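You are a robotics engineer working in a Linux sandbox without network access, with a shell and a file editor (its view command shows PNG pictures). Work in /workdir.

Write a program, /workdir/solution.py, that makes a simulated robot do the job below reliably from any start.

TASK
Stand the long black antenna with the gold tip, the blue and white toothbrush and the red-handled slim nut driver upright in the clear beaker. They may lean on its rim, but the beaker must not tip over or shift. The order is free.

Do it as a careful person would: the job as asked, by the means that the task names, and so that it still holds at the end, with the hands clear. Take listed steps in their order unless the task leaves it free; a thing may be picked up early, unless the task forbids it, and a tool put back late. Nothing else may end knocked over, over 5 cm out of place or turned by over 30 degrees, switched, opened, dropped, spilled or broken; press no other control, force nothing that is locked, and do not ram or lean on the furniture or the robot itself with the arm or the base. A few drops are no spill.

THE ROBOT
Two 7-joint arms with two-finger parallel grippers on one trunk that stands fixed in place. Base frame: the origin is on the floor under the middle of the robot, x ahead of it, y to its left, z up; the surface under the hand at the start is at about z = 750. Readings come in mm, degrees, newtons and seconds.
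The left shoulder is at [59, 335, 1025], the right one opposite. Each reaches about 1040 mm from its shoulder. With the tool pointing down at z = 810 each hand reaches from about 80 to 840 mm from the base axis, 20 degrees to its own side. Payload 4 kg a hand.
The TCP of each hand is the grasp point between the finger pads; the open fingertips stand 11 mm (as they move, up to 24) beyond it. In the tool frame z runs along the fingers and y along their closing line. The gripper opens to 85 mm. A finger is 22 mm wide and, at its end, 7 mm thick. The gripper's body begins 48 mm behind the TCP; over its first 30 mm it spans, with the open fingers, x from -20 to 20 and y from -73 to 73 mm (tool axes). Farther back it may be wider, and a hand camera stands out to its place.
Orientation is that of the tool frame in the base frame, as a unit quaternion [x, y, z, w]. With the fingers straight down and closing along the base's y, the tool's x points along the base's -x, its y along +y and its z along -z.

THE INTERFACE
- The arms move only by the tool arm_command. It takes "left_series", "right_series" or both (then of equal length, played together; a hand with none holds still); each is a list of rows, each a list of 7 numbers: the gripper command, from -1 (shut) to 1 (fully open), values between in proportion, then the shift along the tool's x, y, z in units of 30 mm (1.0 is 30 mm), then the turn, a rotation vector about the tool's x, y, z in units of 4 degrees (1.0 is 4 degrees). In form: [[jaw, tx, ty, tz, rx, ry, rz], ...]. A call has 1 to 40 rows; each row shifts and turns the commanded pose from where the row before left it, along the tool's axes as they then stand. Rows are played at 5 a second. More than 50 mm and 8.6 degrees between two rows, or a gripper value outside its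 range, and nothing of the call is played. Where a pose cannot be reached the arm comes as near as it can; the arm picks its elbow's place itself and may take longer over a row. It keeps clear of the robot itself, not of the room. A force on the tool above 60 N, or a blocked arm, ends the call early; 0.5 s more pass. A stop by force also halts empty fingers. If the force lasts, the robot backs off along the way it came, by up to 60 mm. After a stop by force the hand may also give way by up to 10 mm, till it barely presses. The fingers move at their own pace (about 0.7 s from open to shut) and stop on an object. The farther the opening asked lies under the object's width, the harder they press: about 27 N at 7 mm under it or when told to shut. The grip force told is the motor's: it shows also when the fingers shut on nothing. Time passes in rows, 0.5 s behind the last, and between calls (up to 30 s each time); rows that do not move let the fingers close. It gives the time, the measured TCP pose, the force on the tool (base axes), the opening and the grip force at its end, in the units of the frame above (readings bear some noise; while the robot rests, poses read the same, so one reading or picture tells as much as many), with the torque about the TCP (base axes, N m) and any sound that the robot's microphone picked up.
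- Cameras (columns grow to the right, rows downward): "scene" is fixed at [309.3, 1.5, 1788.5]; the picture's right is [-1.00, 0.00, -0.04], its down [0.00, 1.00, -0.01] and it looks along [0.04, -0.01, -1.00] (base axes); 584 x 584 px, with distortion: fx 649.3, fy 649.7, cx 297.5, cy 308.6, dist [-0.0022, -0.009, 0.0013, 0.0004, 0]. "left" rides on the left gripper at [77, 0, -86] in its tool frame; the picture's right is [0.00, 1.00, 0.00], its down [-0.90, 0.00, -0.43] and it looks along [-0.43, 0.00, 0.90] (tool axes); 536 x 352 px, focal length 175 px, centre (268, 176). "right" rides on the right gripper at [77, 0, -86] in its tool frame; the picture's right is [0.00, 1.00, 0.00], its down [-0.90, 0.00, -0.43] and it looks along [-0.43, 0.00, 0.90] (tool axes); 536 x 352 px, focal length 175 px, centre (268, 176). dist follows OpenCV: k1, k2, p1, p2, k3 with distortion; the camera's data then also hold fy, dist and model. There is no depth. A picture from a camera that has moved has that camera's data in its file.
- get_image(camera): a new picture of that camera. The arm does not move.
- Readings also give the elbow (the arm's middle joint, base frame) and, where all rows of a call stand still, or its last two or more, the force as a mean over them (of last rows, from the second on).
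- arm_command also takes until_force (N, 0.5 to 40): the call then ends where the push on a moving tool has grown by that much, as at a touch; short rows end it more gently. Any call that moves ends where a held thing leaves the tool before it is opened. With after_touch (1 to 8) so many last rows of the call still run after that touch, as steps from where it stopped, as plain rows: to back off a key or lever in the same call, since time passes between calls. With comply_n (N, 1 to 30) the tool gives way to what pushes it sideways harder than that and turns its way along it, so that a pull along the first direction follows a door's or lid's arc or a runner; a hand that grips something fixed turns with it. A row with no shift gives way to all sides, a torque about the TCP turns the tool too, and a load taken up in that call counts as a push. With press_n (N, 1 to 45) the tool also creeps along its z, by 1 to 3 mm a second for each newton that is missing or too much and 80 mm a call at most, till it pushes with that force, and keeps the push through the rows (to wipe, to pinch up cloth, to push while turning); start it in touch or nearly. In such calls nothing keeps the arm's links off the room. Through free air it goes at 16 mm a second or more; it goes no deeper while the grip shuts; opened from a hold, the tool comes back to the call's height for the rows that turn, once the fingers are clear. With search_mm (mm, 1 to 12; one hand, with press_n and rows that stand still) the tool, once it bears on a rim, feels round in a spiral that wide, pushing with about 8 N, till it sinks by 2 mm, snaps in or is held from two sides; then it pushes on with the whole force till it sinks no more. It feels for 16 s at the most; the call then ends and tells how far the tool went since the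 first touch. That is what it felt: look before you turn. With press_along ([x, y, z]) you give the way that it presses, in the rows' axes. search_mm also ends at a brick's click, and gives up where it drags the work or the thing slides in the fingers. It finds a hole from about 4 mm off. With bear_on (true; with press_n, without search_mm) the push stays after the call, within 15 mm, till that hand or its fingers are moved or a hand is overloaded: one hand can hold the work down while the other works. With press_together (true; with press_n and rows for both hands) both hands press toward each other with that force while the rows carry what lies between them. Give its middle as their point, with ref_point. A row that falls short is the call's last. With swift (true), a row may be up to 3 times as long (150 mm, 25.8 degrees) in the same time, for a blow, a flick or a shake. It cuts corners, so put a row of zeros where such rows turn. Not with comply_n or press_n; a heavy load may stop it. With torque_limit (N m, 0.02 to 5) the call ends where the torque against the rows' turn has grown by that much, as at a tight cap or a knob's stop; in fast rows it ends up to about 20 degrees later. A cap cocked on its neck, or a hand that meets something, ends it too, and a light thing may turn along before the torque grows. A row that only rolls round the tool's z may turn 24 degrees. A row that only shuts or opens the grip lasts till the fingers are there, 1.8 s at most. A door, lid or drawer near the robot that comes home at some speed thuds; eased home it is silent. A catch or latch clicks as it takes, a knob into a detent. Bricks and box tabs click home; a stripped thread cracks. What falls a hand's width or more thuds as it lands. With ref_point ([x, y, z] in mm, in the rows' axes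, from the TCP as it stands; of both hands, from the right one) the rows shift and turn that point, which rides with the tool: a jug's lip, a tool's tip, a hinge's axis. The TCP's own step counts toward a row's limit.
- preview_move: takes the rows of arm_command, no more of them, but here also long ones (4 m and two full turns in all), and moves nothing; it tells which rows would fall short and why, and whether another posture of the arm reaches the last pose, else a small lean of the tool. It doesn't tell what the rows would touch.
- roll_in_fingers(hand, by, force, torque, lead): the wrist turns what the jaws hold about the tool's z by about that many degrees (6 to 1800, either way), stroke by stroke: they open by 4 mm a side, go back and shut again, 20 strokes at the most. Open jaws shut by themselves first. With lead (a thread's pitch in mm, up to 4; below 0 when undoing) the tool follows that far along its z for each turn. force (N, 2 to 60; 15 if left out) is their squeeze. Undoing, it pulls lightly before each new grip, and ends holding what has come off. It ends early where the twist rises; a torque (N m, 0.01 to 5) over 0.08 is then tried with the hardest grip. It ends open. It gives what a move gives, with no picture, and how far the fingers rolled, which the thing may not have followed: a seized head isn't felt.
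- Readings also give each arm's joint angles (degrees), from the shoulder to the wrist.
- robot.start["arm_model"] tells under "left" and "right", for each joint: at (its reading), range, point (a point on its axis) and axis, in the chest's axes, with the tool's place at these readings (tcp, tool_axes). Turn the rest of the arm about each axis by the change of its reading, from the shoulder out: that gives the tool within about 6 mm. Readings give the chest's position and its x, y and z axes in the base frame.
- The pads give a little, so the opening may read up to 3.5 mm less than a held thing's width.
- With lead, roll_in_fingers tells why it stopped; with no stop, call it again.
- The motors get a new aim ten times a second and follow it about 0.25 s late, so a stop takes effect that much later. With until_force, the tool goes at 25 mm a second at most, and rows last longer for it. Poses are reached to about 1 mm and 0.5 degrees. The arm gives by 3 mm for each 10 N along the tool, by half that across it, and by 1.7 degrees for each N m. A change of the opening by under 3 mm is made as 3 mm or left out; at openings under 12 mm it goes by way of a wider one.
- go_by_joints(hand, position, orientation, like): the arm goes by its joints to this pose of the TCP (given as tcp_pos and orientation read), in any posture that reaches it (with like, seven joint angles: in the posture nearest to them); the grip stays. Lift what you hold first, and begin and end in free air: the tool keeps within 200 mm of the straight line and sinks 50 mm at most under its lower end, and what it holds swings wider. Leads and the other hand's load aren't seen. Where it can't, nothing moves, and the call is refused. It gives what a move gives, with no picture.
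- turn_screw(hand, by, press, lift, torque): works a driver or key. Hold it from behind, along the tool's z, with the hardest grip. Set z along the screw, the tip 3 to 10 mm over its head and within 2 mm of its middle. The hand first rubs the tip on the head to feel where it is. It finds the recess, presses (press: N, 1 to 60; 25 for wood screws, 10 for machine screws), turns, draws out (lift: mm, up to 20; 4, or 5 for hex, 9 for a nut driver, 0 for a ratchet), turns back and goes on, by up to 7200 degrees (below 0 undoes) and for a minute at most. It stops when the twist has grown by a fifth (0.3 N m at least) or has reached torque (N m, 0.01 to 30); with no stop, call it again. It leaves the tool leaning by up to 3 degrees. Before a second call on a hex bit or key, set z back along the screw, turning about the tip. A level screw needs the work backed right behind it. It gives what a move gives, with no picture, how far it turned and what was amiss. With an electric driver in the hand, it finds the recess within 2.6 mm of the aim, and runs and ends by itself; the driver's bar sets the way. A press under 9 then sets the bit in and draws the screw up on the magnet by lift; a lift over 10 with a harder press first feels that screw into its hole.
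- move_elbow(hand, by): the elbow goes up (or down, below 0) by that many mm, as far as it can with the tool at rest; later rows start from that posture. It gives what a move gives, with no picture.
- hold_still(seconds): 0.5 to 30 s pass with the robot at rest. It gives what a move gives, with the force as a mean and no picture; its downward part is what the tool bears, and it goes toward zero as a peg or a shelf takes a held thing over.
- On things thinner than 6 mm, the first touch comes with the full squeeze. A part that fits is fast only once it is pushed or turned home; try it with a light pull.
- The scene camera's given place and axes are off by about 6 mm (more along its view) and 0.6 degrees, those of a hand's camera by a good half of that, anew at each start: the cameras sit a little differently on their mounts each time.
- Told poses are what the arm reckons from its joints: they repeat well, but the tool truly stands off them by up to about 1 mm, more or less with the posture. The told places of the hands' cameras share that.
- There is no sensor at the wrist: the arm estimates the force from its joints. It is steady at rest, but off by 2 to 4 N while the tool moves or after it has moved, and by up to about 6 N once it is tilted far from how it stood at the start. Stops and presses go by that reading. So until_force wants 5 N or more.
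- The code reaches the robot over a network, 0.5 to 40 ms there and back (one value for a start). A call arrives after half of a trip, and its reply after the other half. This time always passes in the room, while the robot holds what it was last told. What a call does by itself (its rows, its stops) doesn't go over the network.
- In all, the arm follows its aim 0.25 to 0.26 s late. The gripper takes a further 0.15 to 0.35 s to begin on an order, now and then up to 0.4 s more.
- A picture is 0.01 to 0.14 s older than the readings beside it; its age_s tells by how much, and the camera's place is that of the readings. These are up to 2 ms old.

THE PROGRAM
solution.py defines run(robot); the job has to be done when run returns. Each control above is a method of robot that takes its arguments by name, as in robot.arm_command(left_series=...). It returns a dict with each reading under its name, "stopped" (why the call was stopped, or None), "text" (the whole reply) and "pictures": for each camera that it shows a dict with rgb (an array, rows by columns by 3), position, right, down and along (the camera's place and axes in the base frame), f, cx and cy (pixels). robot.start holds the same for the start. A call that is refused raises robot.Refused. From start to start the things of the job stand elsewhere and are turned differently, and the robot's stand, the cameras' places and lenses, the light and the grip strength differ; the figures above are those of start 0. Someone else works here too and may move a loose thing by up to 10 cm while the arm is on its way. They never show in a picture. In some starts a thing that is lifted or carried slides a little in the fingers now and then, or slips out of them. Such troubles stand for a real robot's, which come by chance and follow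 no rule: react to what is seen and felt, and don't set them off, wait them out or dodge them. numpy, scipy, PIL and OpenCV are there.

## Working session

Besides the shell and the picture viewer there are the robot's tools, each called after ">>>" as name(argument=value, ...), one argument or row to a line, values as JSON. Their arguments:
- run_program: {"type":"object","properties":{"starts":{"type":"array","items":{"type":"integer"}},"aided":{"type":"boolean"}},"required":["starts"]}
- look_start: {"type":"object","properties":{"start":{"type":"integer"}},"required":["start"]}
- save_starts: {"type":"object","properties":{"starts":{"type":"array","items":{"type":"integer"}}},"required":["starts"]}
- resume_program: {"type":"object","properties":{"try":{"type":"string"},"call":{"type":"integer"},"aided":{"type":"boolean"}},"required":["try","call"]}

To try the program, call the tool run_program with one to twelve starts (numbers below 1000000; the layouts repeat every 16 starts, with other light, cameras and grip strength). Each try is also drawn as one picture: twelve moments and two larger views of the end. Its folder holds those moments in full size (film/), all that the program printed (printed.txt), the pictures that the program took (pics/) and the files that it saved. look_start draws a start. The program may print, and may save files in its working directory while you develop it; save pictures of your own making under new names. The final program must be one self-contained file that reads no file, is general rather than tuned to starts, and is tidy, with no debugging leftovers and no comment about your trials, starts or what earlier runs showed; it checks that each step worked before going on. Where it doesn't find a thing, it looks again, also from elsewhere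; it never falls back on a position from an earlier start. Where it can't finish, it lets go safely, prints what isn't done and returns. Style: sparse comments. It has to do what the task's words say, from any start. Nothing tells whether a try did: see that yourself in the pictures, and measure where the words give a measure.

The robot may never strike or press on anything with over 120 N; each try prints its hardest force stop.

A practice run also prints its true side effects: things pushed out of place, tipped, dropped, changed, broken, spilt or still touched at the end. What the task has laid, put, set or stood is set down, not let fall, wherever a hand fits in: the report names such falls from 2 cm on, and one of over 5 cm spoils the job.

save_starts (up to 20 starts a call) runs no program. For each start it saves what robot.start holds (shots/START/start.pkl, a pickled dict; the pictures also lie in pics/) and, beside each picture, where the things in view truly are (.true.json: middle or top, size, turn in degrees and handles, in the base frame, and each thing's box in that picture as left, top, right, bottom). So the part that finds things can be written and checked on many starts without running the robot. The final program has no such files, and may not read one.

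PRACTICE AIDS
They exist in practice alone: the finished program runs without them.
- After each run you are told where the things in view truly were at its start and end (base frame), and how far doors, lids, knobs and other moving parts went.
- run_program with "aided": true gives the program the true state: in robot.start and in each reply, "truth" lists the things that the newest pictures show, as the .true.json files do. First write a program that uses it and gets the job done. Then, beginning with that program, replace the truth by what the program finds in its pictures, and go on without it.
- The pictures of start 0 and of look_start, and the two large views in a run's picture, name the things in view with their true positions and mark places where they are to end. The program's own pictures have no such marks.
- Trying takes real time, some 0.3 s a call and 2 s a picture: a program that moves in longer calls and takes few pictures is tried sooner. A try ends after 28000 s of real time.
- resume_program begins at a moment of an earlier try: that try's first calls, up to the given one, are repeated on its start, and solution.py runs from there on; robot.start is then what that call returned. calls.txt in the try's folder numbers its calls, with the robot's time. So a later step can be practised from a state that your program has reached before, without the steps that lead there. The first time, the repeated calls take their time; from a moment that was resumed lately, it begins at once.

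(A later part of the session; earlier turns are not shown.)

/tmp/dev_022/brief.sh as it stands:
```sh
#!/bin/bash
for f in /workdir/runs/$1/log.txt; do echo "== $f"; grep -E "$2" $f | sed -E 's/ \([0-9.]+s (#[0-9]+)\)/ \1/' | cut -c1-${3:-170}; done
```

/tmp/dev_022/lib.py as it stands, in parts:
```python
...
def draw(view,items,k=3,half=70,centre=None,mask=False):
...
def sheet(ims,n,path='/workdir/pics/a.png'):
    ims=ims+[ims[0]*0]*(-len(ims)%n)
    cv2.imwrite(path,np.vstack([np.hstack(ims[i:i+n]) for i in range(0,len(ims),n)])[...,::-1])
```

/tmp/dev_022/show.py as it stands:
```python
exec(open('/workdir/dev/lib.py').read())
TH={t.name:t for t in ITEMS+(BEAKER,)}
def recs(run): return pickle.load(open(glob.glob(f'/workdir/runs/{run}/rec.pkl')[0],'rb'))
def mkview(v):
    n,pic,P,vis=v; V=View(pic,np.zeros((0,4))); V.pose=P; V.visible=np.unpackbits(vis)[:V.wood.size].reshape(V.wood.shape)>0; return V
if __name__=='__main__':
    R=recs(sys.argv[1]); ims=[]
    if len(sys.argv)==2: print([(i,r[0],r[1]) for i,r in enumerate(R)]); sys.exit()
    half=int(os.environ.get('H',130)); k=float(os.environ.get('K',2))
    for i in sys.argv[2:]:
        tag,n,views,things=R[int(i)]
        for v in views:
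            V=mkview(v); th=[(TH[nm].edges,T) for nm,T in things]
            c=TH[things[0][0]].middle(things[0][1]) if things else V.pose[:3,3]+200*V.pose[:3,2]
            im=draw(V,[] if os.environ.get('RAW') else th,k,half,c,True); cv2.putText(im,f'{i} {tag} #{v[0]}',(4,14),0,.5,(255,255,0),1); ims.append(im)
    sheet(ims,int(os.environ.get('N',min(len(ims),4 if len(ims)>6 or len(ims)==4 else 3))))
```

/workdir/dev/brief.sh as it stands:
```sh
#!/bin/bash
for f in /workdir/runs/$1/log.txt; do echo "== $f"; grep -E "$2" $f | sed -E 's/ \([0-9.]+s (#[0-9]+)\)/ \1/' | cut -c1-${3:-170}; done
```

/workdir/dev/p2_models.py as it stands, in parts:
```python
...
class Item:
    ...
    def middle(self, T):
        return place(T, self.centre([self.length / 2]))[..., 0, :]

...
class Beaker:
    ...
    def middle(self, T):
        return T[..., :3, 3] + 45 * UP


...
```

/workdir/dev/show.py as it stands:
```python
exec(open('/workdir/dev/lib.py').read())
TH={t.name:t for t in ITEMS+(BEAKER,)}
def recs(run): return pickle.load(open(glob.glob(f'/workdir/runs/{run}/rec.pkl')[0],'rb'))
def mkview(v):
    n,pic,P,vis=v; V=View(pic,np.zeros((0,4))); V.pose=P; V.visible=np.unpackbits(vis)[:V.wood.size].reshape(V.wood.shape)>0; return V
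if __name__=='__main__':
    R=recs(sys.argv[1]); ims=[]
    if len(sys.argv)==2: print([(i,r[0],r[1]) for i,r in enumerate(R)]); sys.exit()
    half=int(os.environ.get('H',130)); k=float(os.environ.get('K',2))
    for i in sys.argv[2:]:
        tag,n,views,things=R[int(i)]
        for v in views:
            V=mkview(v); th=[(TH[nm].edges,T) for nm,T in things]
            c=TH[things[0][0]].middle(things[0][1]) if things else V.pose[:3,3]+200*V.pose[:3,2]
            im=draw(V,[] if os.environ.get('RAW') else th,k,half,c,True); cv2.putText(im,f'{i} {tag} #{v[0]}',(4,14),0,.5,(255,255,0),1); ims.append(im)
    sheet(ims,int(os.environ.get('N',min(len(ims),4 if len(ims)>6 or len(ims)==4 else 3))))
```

View /workdir/pics/b.png

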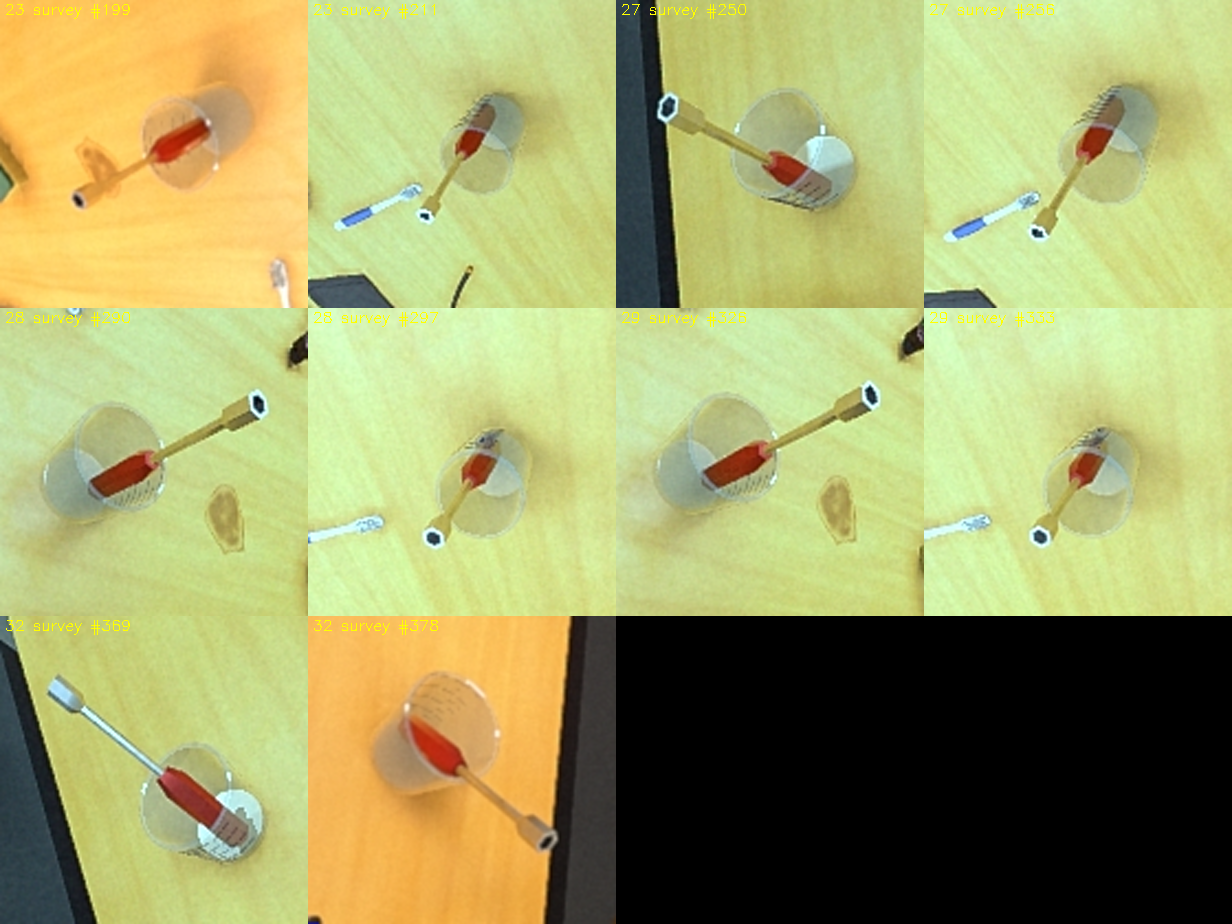

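```bash
cd /workdir && grep -v "recognise\|arrange\|TEXT" runs/025_start321/log.txt | cut -c1-190 | sed -n 1,75p
```

```text
[  39] fit_beaker find_beaker [413.2 -16.4] q0.76 (0.1s #18)
[  39] check_contents  lost=[] (0.0s #18)
[  39] find_beaker beaker [413.2 -16.4]  mounts [array([ 2.1, -4.2,  2.6]), array([-1.3,  0.4,  1.1])] (5.7s #18)
[  81] plan nut driver (1.1, 'left', 118, 0, -1) (0.7s #31)
[ 123] pick nut driver False w85.0 F0.0 (3.2s #47)
[ 123] plan nut driver (1.1, 'left', 118, 0, -1) (0.6s #47)
[ 150] pick nut driver True w5.6 F28.9 z24.9 (0.2s #56)
[ 153] insertion near=False 0.6 foot[ -8.8 -10.5   6.3] lean2.0@-130 (0.3s #58)
[ 182] fit_beaker check_hold [412.3 -16.6] q0.40 (0.0s #72)
[ 182] fit_held nut driver wide=False q0.12 -0.01 d[-2.8 -0.   2.3] r[0.  2.4 0. ] mid[419.2  64.6 930.9] foot[419.6  67.9 853. ] lean2.5@-98  (0.1s #72)
[ 182] fit_held nut driver wide=True q0.24 -0.01 d[-11.6   0.  -49.9] r[  0.  -73.4  -0. ] mid[403.7 -26.1 950.4] foot[391.  -99.8 928. ] lean73.3@80  (0.5s #72)
[ 182] check_hold True beaker [413.2 -16.4] w2.8  (0.8s #72)
[ 182] insertion near=True NONE (0.2s #72)
[ 182] insertion near=False 0.5 foot[ -8.8 -10.5   6.3] lean2.0@-130 (0.3s #72)
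[ 210] fit_beaker check_hold [414.2 -15.7] q0.60 (0.0s #86)
[ 210] fit_held nut driver wide=False q0.01 0.00 d[-0.8  0.   0.1] r[ 0.  -0.3 -0. ] mid[440.3  53.4 933.2] foot[440.1  53.1 855.2] lean0.3@57  (0.1s #86)
[ 210] fit_held nut driver wide=True q0.09 0.00 d[ 0.7 -0.  -3.9] r[ -0.  -50.5  -0. ] mid[409.  -13.8 967.9] foot[383.6 -68.4 918.3] lean50.5@65  (0.5s #86)
[ 210] check_hold False beaker [413.2 -16.4] w2.8  (0.8s #86)
[ 210] insertion near=False 0.2 foot[ -8.8 -10.5   6.3] lean2.0@-130 (0.3s #86)
[ 237] fit_beaker check_hold [415.2 -17.3] q0.41 (0.0s #97)
[ 237] fit_held nut driver wide=False q0.02 -0.01 d[-4.1 -0.  -0.1] r[ 0.  -0.5  0. ] mid[440.2  52.9 929.9] foot[439.9  52.4 851.9] lean0.4@59  (0.1s #97)
[ 237] fit_held nut driver wide=True q0.23 -0.01 d[-2.7  0.  -6.6] r[ 0. 56. -0.] mid[469.7 116.3 971.6] foot[496.9 175.  928. ] lean56.0@-115  (0.4s #97)
[ 237] check_hold True beaker [413.2 -16.4] w2.8  (0.7s #97)
[ 237] insertion near=True NONE (0.2s #97)
[ 237] insertion near=False 0.3 foot[ -8.8 -10.5   6.3] lean2.0@-130 (0.3s #97)
[ 270] fit_beaker check_hold [413.8 -15.5] q0.66 (0.0s #112)
[ 270] fit_held nut driver wide=False q0.01 0.00 d[2.  0.  1.1] r[-0.   1.1 -0. ] mid[442.5  56.8 936.1] foot[443.3  58.5 858.1] lean1.4@-115  (0.0s #112)
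[ 270] fit_held nut driver wide=True q0.14 0.00 d[ 33.2  -0.  -24.2] r[ 0.  41.1 -0. ] mid[454.5  82.6 988.4] foot[476.2 129.4 929.9] lean41.4@-115  (0.4s #112)
[ 270] check_hold False beaker [413.2 -16.4] w2.8  (0.7s #112)
[ 270] PRINT Setback: the nut driver did not get into the beaker
[ 270] laying [480.  165.  782.3] (0.1s #112)
[ 306] plan nut driver (1.0, 'right', 118, 0, -1) (0.9s #128)
[ 354] pick nut driver True w5.6 F28.5 z24.1 (0.3s #147)
[ 357] insertion near=False 0.6 foot[ -8.8 -10.5   6.3] lean2.0@-130 (0.3s #149)
[ 364] SLIP nut driver mid [587. -34. 934.] axis [-0.2  0.5  0.9]
[ 364] PRINT Setback: the nut driver is not in the fingers
[ 387] fit_beaker check_beaker [413.9 -16.8] q0.63 (0.1s #166)
[ 387] fit_standing nut driver global=True q0.05 mid[440.9 -29.3 822.5] foot[ 0.1 19.6  6.9] lean32.8@-50  (1.0s #166)
[ 387] presence nut driver False 0.05 q0.05 (2.6s #166)
[ 387] check_contents  lost=['nut driver'] (3.7s #166)
[ 387] check_beaker beaker [413.5 -16.6]  (5.2s #166)
[ 416] fit_resting nut driver q0.64 flat0.61 ends[[494.0, 96.0, 760.0], [465.0, 249.0, 761.0]]  (1.0s #180)
[ 416] plan nut driver (1.4, 'left', 104, 0, -1) (1.8s #180)
[ 452] pick nut driver True w5.6 F28.6 z24.6 (0.4s #190)
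[ 455] insertion near=False 0.6 foot[ -8.8 -10.5   6.3] lean2.0@-130 (0.3s #192)
[ 480] fit_beaker check_hold [412.8 -17.8] q0.42 (0.0s #204)
[ 480] fit_held nut driver wide=False q0.57 0.10 d[-1.8  0.   1.5] r[ 0.  -5.7  0. ] mid[419.4  59.8 932.4] foot[418.1  52.3 854.8] lean5.6@80  (0.0s #204)
[ 480] check_hold True beaker [413.5 -16.6] w5.6  (0.1s #204)
[ 480] insertion near=True 0.1 foot[ -8.8 -10.5   6.3] lean2.0@-130 (0.3s #204)
[ 483] fit_beaker check_hold [412.8 -17.8] q0.42 (0.0s #206)
[ 483] fit_held nut driver wide=False q0.00 -0.02 d[3.  0.  0.8] r[ 0.   0.4 -0. ] mid[404.6 -27.5 921.3] foot[405.1 -26.6 843.3] lean0.8@-120  (0.0s #206)
[ 483] fit_held nut driver wide=True q0.24 -0.02 d[-16.7   0.   16.9] r[-0.   7.3 -0. ] mid[412.9  -9.8 901.9] foot[417.4  -0.3 824.6] lean7.7@-115  (0.4s #206)
[ 483] check_hold True beaker [413.5 -16.6] w2.8  (0.6s #206)
[ 483] lower False foot[ 3.8 16.3 74.6] lean7.7@-115 want foot[ -8.8 -10.5   6.3] lean2.0@-130 F[0.9, -1.6, -2.2] (0.6s #206)
[ 485] insertion near=False 0.2 foot[ -8.8 -10.5   6.3] lean2.0@-130 (0.3s #207)
[ 513] fit_beaker check_hold [414.6 -18.6] q0.48 (0.0s #222)
[ 513] fit_held nut driver wide=False q0.33 0.29 d[-1.7  0.   1.7] r[-0.  -0.9 -0. ] mid[442.   54.7 932.6] foot[441.9  54.3 854.6] lean0.3@81  (0.1s #222)
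[ 513] check_hold True beaker [413.5 -16.6] w2.8  (0.1s #222)
[ 513] insertion near=True 0.2 foot[ -8.8 -10.5   6.3] lean2.0@-130 (0.3s #222)
[ 515] fit_beaker check_hold [414.7 -18.8] q0.46 (0.0s #224)
[ 515] fit_held nut driver wide=False q0.31 0.27 d[ 1.6 -0.   3. ] r[-0.  -1.6  0. ] mid[405.1 -26.8 920.6] foot[403.8 -28.4 842.7] lean1.5@50  (0.1s #224)
[ 515] check_hold True beaker [413.5 -16.6] w2.8  (0.2s #224)
[ 520] fit_beaker check_hold [414.4 -18.5] q0.51 (0.0s #227)
[ 520] fit_held nut driver wide=False q0.34 0.24 d[ 0.8 -0.   5.2] r[ 0.  -2.3 -0. ] mid[406.2 -24.9 877.7] foot[404.2 -26.7 799.7] lean2.0@43  (0.1s #227)
[ 520] check_hold True beaker [413.5 -16.6] w2.8  (0.1s #227)
[ 528]   STOP 231 arm_command stopped in row 8 (left hand): the force on the tool changed by as much as w | None
[ 529] lower True foot[ -9.2 -10.6   3.7] lean2.0@-127 want foot[ -8.8 -10.5   6.3] lean2.0@-130 F[2.6, -1.8, 0.7] (0.4s #232)
[ 593] fit_beaker check_beaker [412.6 -18.7] q0.46 (0.1s #262)
[ 593] fit_standing nut driver global=True q0.25 mid[401.4 -31.5 831.1] foot[-10.9 -13.7   3.1] lean0.6@-167  (0.8s #262)
[ 593] presence nut driver True 0.50 q0.25 (2.3s #262)
[ 593] check_contents 
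      IN nut driver foot[-10.8 -13.6   3.1] lean0.7@-169 mid[401.4 -31.5 831.1]  lost=[] (3.3s #262)
[ 593] check_beaker beaker [413.1 -17.6]  (6.7s #262)
[ 593] plan antenna (4.3, 'left', 115, 0, -1) (1.4s #262)
[ 627]   STOP 275 arm_command stopped in row 12 (left hand): the force on the tool changed by as much as  | None
```

```bash
cd /workdir && dev/brief.sh '025_start320' "PRINT|STOP|BARRED|REFUSED|pick |plan |SLIP|resting|laying|has_moved|Trace|check_beaker beaker|any_grasp|way_clear|lower|wide=True" 170 | head -80; dev/brief.sh '025_*' "has_moved|BARRED" 170
```

```text
== /workdir/runs/025_start320/log.txt
[  96] plan nut driver (1.0, 'left', 118, 0, -1) #38
[ 152] pick nut driver False w30.3 F0.0 #57
[ 152] plan nut driver (0.9, 'left', 118, 0, -1) #57
[ 201] pick nut driver True w5.7 F28.2 z24.0 #74
[ 202]   STOP 75 arm_command stopped in row 5 (left hand): the held thing left the tool; the commanded p | None
[ 202] SLIP nut driver mid [ 446. -140.  773.] axis [ 0.1 -1.   0. ]
[ 202] PRINT Setback: the nut driver is not in the fingers
[ 240] check_beaker beaker [332.8 -62.5]  #96
[ 270] fit_resting nut driver q0.57 flat0.57 ends[[444.0, -62.0, 759.0], [452.0, -218.0, 757.0]]  #111
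[ 270] plan nut driver (1.0, 'right', 118, 0, -1) #111
[ 307] pick nut driver True w6.0 F27.9 z24.7 #121
[ 308]   STOP 122 arm_command stopped in row 5 (right hand): the held thing left the tool; the commanded  | None
[ 308] SLIP nut driver mid [ 449. -143.  772.] axis [ 0.1 -1.   0. ]
[ 308] PRINT Setback: the nut driver is not in the fingers
[ 360] check_beaker beaker [333.7 -62. ]  #148
[ 397] fit_resting nut driver q0.58 flat0.58 ends[[444.0, -63.0, 759.0], [454.0, -219.0, 758.0]]  #167
[ 397] plan nut driver (1.3, 'left', 104, 0, -1) #167
[ 448] pick nut driver True w5.7 F27.9 z23.9 #184
[ 461]   STOP 190 go_by_joints stopped (left hand): the held thing left the tool; the commanded pose is no | None
[ 461] SLIP nut driver mid [595. -79. 939.] axis [-0.3 -0.5  0.8]
[ 461] PRINT Setback: the nut driver is not in the fingers
[ 503] check_beaker beaker [333.  -62.6]  #211
[ 537] fit_resting nut driver q0.54 flat0.29 ends[[627.0, -190.0, 760.0], [665.0, -339.0, 788.0]]  #228
[ 537] any_grasp nut driver (1.8, 'right', 86, 0, -1) #228
[ 571]   STOP 238 arm_command stopped in row 8 (right hand): the force on the tool changed by as much as  | None
[ 572] PRINT Setback: the fingers landed on something beside the nut driver
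[ 603] fit_resting nut driver q0.53 flat0.29 ends[[627.0, -190.0, 759.0], [665.0, -339.0, 787.0]]  #257
[ 603] any_grasp nut driver (1.6, 'right', 86, 0, 1) #257
[ 634]   STOP 267 arm_command stopped in row 7 (right hand): the force on the tool changed by as much as  | None
[ 635] PRINT Setback: the fingers landed on something beside the nut driver
[ 637] plan antenna (0.7, 'left', 115, 0, -1) #269
[ 678] pick antenna True w7.2 F30.2 z23.9 #286
[ 719] lower True foot[  7.4 -10.8   3.5] lean10.3@-53 want foot[  7.7 -10.9   6.6] lean10.3@-55 F[1.1, 1.7, -2.3] #308
[ 767] check_beaker beaker [332.9 -63.7]  #330
[ 767] plan toothbrush (1.4, 'left', 125, 0, -1) #330
[ 802] pick toothbrush True w9.6 F29.9 z24.1 #341
[ 841] fit_held toothbrush wide=True q0.27 0.27 d[-0.8 -0.  -0.1] r[ 0. -0. -0.] mid[321.  -60.7 935.8] foot[324.8 -62.7 840.9] lean2.5@153  #359
[ 856] lower True foot[-2.   0.1  3.3] lean16.5@160 want foot[-2.9  1.1  6.9] lean16.3@160 F[2.0, 1.4, 1.7] #364
[ 915] check_beaker beaker [332.8 -63.4]  #391
[ 960] fit_resting nut driver q0.53 flat0.30 ends[[627.0, -190.0, 759.0], [664.0, -339.0, 789.0]]  #410
[ 960] any_grasp nut driver (1.9, 'right', 74, 0, -1) #410
[ 980] PRINT Setback: the right hand did not get down to the nut driver
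[ 982] any_grasp nut driver (1.9, 'right', 62, 0, 1) #419
[1006] pick nut driver True w19.5 F30.3 z31.0 #430
[1009] laying [480.  -15.  774.7] #432
[1013]   STOP 434 go_by_joints stopped (right hand): the held thing left the tool; the commanded pose is n | None
[1013] SLIP nut driver mid [480. -29. 875.] axis [ 0. -1.  0.]
[1013] PRINT Setback: the nut driver is not in the fingers
[1051] check_beaker beaker [329.2 -65.5]  #453
[1097] fit_resting nut driver q0.59 flat0.56 ends[[320.0, -2.0, 763.0], [431.0, -111.0, 757.0]]  #471
[1097] plan nut driver None #471
[1097] any_grasp nut driver (2.4, 'right', 122, 40, -1) #471
[1117] pick nut driver True w6.0 F27.8 z25.7 #482
[1117] way_clear [17.3 10.   0. ] #482
[1123] laying [480.  -15.  776.5] #486
[1134]   STOP 489 arm_command stopped in row 14 (right hand): the force on the tool changed by as much as | None
[1161] fit_resting nut driver q0.54 flat0.54 ends[[418.0, 101.0, 757.0], [492.0, -36.0, 760.0]]  #504
[1161] plan nut driver (5.2, 'left', 118, 12, -1) #504
[1194] pick nut driver True w6.0 F27.9 z25.7 #514
[1244] lower True foot[11.3  6.5  3.4] lean2.3@29 want foot[11.9  6.9  6.3] lean2.0@30 F[2.6, 2.3, 0.7] #536
[1292] check_beaker beaker [328.8 -66.4]  #559
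[1314] PRINT All three stand in the beaker.
== /workdir/runs/025_start316/log.txt
== /workdir/runs/025_start317/log.txt
[ 528] has_moved nut driver MOVED #242
[ 601] has_moved nut driver MOVED #277
[ 690] has_moved nut driver MOVED #318
== /workdir/runs/025_start318/log.txt
[ 557] BARRED right [105] [[146.0, 213.0, 223.0, 179.0, 228.0, 160.0], [13.0, 4.0, 56.0, 43.0, 206.0, 132.0]]
[ 557] BARRED right [75] [[146.0, 213.0, 223.0, 179.0, 228.0, 190.0], [13.0, 4.0, 56.0, 43.0, 206.0, 162.0]]
== /workdir/runs/025_start319/log.txt
== /workdir/runs/025_start320/log.txt
== /workdir/runs/025_start321/log.txt
== /workdir/runs/025_start322/log.txt
== /workdir/runs/025_start323/log.txt
== /workdir/runs/025_start324/log.txt
== /workdir/runs/025_start325/log.txt
== /workdir/runs/025_start326/log.txt
== /workdir/runs/025_start327/log.txt
```

```bash
cd /workdir && python dev/show.py 025_start321 | tr -d "'" ; python - <<'E'
__name__='x'
exec(open('/workdir/dev/show.py').read())
R=recs('025_start321'); ims=[]; seen=set()
for i,(tag,n,views,things) in enumerate(R):
    if tag=='held' and n<=227 and n not in seen:
        seen.add(n)
        last=[r for r in R if r[0]=='held' and r[1]==n][-1]
        V=mkview(views[0]); c=TH[things[0][0]].middle(things[0][1])
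        im=draw(V,[(TH[nm].edges,T) for nm,T in last[3]][:1],1.7,90,c,True); cv2.putText(im,f'{i} #{n}',(4,14),0,.5,(255,255,0),1); ims.append(im)
sheet(ims,4)
E
```

```text
[(0, recog, 6), (1, survey, 18), (2, recog, 20), (3, recog, 23), (4, recog, 31), (5, recog, 40), (6, norecog, 42), (7, recog, 47), (8, recog, 50), (9, recog, 52), (10, recog, 54), (11, held, 72), (12, held, 72), (13, held, 86), (14, held, 86), (15, held, 97), (16, held, 97), (17, held, 112), (18, held, 112), (19, recog, 128), (20, recog, 141), (21, recog, 143), (22, recog, 145), (23, survey, 166), (24, recog, 177), (25, rest, 180), (26, recog, 184), (27, recog, 186), (28, recog, 188), (29, held, 204), (30, held, 206), (31, held, 206), (32, held, 222), (33, held, 224), (34, held, 227), (35, survey, 262), (36, recog, 270), (37, recog, 272), (38, recog, 274), (39, held, 290), (40, held, 292), (41, held, 295), (42, survey, 320), (43, recog, 333), (44, recog, 335), (45, recog, 337), (46, held, 358), (47, held, 358), (48, held, 360), (49, held, 362), (50, survey, 396)]
```

View /workdir/pics/a.png

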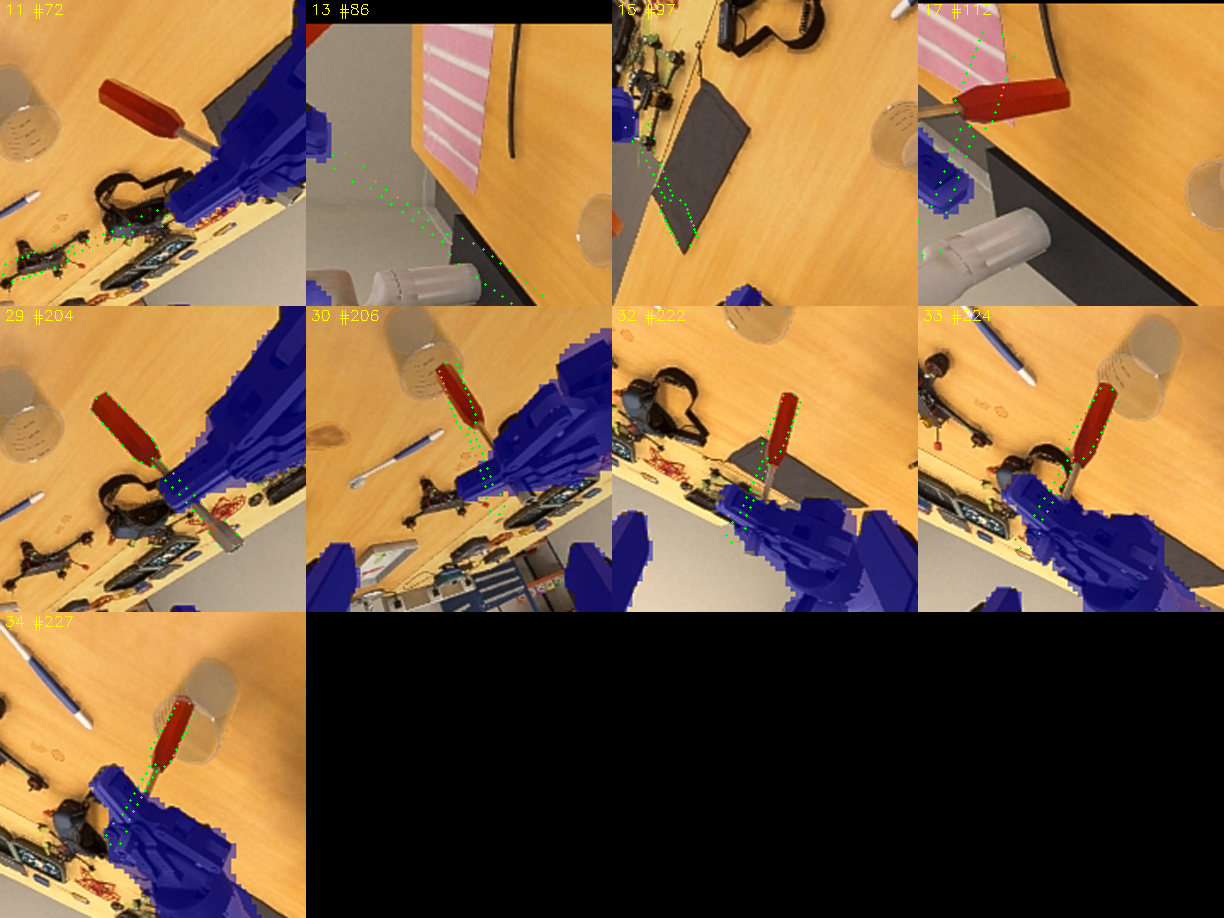

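```bash
cd /workdir && cat dev/p2_models.py && cat dev/lib.py
```

```text
# ---------------------------------------------------------------- the things' shapes

RED, BLUE, DARK, PALE, GLASS = range(5)
RIM_Z, FLOOR_Z = 70.0, 3.0
RIM_INNER, RIM_OUTER, FLOOR_RADIUS = 31.3, 34.0, 27.0
Marks = namedtuple("Marks", "rating evenness presence")


def outline(colour, centres, tangents, radii, sides, weight=1.0, depth=None):
    """Edge elements: centre, tangent, side (0 at an end), two radii, colour, weight, depth of the colour."""
    centres = np.atleast_2d(centres)
    n = len(centres)
    radii = np.broadcast_to(radii, (n, 2))
    depth = radii.min(1) if depth is None else np.full(n, depth)
    return np.vstack([np.column_stack([centres, np.broadcast_to(unit(tangents), (n, 3)), np.full(n, side), radii,
                                       np.full(n, colour), np.full(n, weight), depth]) for side in sides])


class Item:
    """A long thing. Its frame starts at the end that goes down; x runs along it, z is up while it lies."""

    def __init__(self, name, colour, rest, profile, bands, holds, tilts, clear, lean, flatness=0.0,
                 curved=False, flat_foot=False):
        self.name, self.colour, self.rest, self.flatness, self.curved = name, colour, rest, flatness, curved
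        self.holds, self.best_hold, self.tilts, self.clear = holds, holds[0], tilts, clear
        self.lean, self.flat_foot, self.profile = rad(lean), flat_foot, np.array(profile, float)
        self.length = self.profile[-1, 0]
        parts = []
        for band_colour, a, b, weight, ends in bands:
            s = np.linspace(a + 4, b - 4, max(2, int((b - a) / 7)))
            parts.append(outline(band_colour, self.centre(s), self.tangent(s), self.radii(s), (1, -1), weight))
            for s, way, kind in ((a, -1, ends[0]), (b, 1, ends[1])):
                r = self.radii(s - way * 5).min() if kind == "o" else 0.0
                if kind != "-":
                    parts.append(outline(band_colour, self.centre(s - way * r), way * self.tangent(s),
                                         (r, self.radii(s).min() - r if kind == "|" else 0), (0,), 2.5 * weight, 9))
        self.edges = np.vstack(parts)
        first = self.radii(5).min()
        s = np.linspace(0.8 * first, self.length - 4, int(self.length / 6))
        self.spheres = np.column_stack([self.centre(s), self.radii(s).max(-1)])

    def centre(self, s):
        s = np.asarray(s, float)
        return np.stack([s] + [np.interp(s, self.profile[:, 0], self.profile[:, k]) for k in (1, 2)], -1)

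    def tangent(self, s):
        s = np.clip(s, 10, self.length - 10)
        return unit((self.centre(s + 10) - self.centre(s - 10)) * (1, 1, 0))

    def radii(self, s):
        return np.stack([np.interp(s, self.profile[:, 0], self.profile[:, k]) for k in (3, 4)], -1)

    def width(self, s):
        return 2 * self.radii(s)[0]

    def lying(self, x, y, yaw, flipped=0):
        R = turn(UP, yaw) @ turn(EX, np.pi * flipped)
        return pose(R, np.stack(np.broadcast_arrays(x, y, TABLE + self.rest), -1) - R[..., 0] * self.length / 2)

    def middle(self, T):
        return place(T, self.centre([self.length / 2]))[..., 0, :]

    def propped(self, T):
        return place(T, self.spheres[:, :3])[:, 2].max() > TABLE + self.rest + 9

    def apart(self, A, B):
        return norm(place(A, self.spheres[:, :3]) - place(B, self.spheres[:, :3]), axis=1).max()


# Profiles: place along the thing, offsets of its middle, half width, half height.
# Bands: colour, from, to, weight, and whether each end is round, a flat border or not drawn.
DRIVER = Item("nut driver", RED, 8.7,
              [(0, 0, 0, 7.5, 7), (4, 0, 0, 9.5, 9), (64, 0, 0, 9.5, 9), (75, 0, 0, 5.5, 5.5), (76, 0, 0, 3, 3),
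               (135, 0, 0, 3, 3), (139, 0, 0, 5.7, 5.7), (156, 0, 0, 5.7, 5.7)],
              [(RED, 0, 75, 1, "o|"), (PALE, 76, 135, 0.4, "--"), (PALE, 137, 156, 0.4, "-o")],
              holds=(118, 104), tilts=(0, 12, 24), clear=Marks(0.45, 0.2, 0.26), lean=2, flat_foot=True)
ANTENNA = Item("antenna", DARK, 4.5,
               [(s, y, 0, 4.5, 4.5) for s, y in ((0, 0), (44, -0.4), (77, -0.2), (110, 2.2), (132, 5.1), (154, 9.2),
                                                 (176, 15.8), (191, 22), (206, 30.5))],
               [(DARK, 12, 206, 1, "|o")],
               holds=(115, 103), tilts=(0,), clear=Marks(0.5, 0.3, 0.42), lean=10, curved=True)
BRUSH = Item("toothbrush", BLUE, 4.5,
             [(0, 0, 0, 5, 3.5), (8, 0, 0, 6.5, 4.3), (40, 0, 0, 7.4, 4.5), (75, 0, 0, 7, 4.3), (95, 0, 0, 5.3, 3.6),
              (125, 0, 0, 4, 3), (152, 0, 0, 3.6, 2.6), (160, 0, 0, 5, 2.6), (163, 0, 5, 6, 7), (190, 0, 5, 5.5, 7)],
             [(PALE, 0, 23, 0.5, "o-"), (BLUE, 23, 95, 1, "||"), (PALE, 95, 158, 0.5, "--"),
              (PALE, 163, 190, 0.3, "-o")],
             holds=(125, 108, 138), tilts=(0,), clear=Marks(0.36, 0.12, 0.22), lean=18, flatness=0.5)
ITEMS = (DRIVER, ANTENNA, BRUSH)


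class Beaker:
    name, clear = "beaker", Marks(0.35, 0.03, None)

    def __init__(self):
        ring, floor = heading(rad(np.arange(0, 360, 7.5))), heading(rad(np.arange(0, 360, 12)))
        self.edges = np.vstack([
            outline(GLASS, ring * 32.7 + UP * (RIM_Z - 0.7), np.cross(UP, ring), 1.3, (1, -1), 0.7),
            outline(GLASS, floor * FLOOR_RADIUS + UP * FLOOR_Z, np.cross(floor, UP), 0.0, (1,), 1, 20)])

    def middle(self, T):
        return T[..., :3, 3] + 45 * UP


def fingertip_edges():
    corners = np.array([(8.2, 51, 6), (8.2, 51, 9.8), (8.2, 43, 9.8), (-11, 43, 9.8), (-11, 43, -22)])
    parts = []
    for side in (1, -1):
        line = corners * (1, side, 1)
        for a, b, n in zip(line, line[1:], (2, 4, 7, 8)):
            parts.append(outline(DARK, np.linspace(a, b, n + 2)[1:-1], b - a, 0.0, (-side,), 1, 5))
    return np.vstack(parts)


BEAKER, FINGERTIP_EDGES = Beaker(), fingertip_edges()
import pickle,json,time,glob,sys,os
for f in sorted(glob.glob('/workdir/dev/p[0-9]_*.py')): exec(compile(open(f).read(),f,'exec'))
np.set_printoptions(precision=2,suppress=True,linewidth=170)
class Fake:
    class Refused(Exception): pass
    def __init__(s,start): s.start=start
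def load(s):
    d=pickle.load(open(f'/workdir/shots/{s}/start.pkl','rb')); T={}
    for c in ['scene','left','right']:
        for t in json.load(open(f'/workdir/shots/{s}/pics/000_{c}.true.json'))['things']: T.setdefault(t['name'],t)
    return d,T
TN={'nut driver':'nut driver','toothbrush':'toothbrush','antenna':'long antenna'}
def true_lying(it,t):
    yaw=rad(t['yaw']); c=np.array(t['centre'],float)
    if it.curved: yaw+=np.pi; c=c-np.cross(UP,heading(yaw))*16
    return it.lying(c[0],c[1],yaw)
def draw(view,items,k=3,half=70,centre=None,mask=False):
    u,v=view.pixels(place(inverse(view.pose),np.array([centre]))); u,v=int(u[0]),int(v[0])
    rgb=view.picture['rgb'].copy()
    if mask: rgb[~view.visible]=rgb[~view.visible]//2+np.uint8([0,0,90])
    u=int(np.clip(u,0,rgb.shape[1]));v=int(np.clip(v,0,rgb.shape[0]))
    im=cv2.copyMakeBorder(rgb,half,half,half,half,0)[v:v+2*half,u:u+2*half]
    im=cv2.resize(im,None,fx=k,fy=k,interpolation=cv2.INTER_CUBIC)
    for e,T in items:
        T=inverse(view.pose)@T; c=place(T,e[:,:3]); al=e[:,3:6]@T[:3,:3].T; ray=unit(c); ac=unit(np.cross(al,ray))
        n=np.where(e[:,6:7]==0,np.cross(ray,ac),ac*e[:,6:7]); up=(ac@T[:3,2])**2
        r=np.where(e[:,6]==0,e[:,7],np.sqrt(e[:,7]**2*(1-up)+e[:,8]**2*up))
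        for a,b in zip(*view.pixels(c+n*r[:,None])):
            if abs(a)<3000 and abs(b)<3000: cv2.circle(im,(int((a-u+half+.5)*k),int((b-v+half+.5)*k)),1,(0,255,0),-1)
    return im
def sheet(ims,n,path='/workdir/pics/a.png'):
    ims=ims+[ims[0]*0]*(-len(ims)%n)
    cv2.imwrite(path,np.vstack([np.hstack(ims[i:i+n]) for i in range(0,len(ims),n)])[...,::-1])
```

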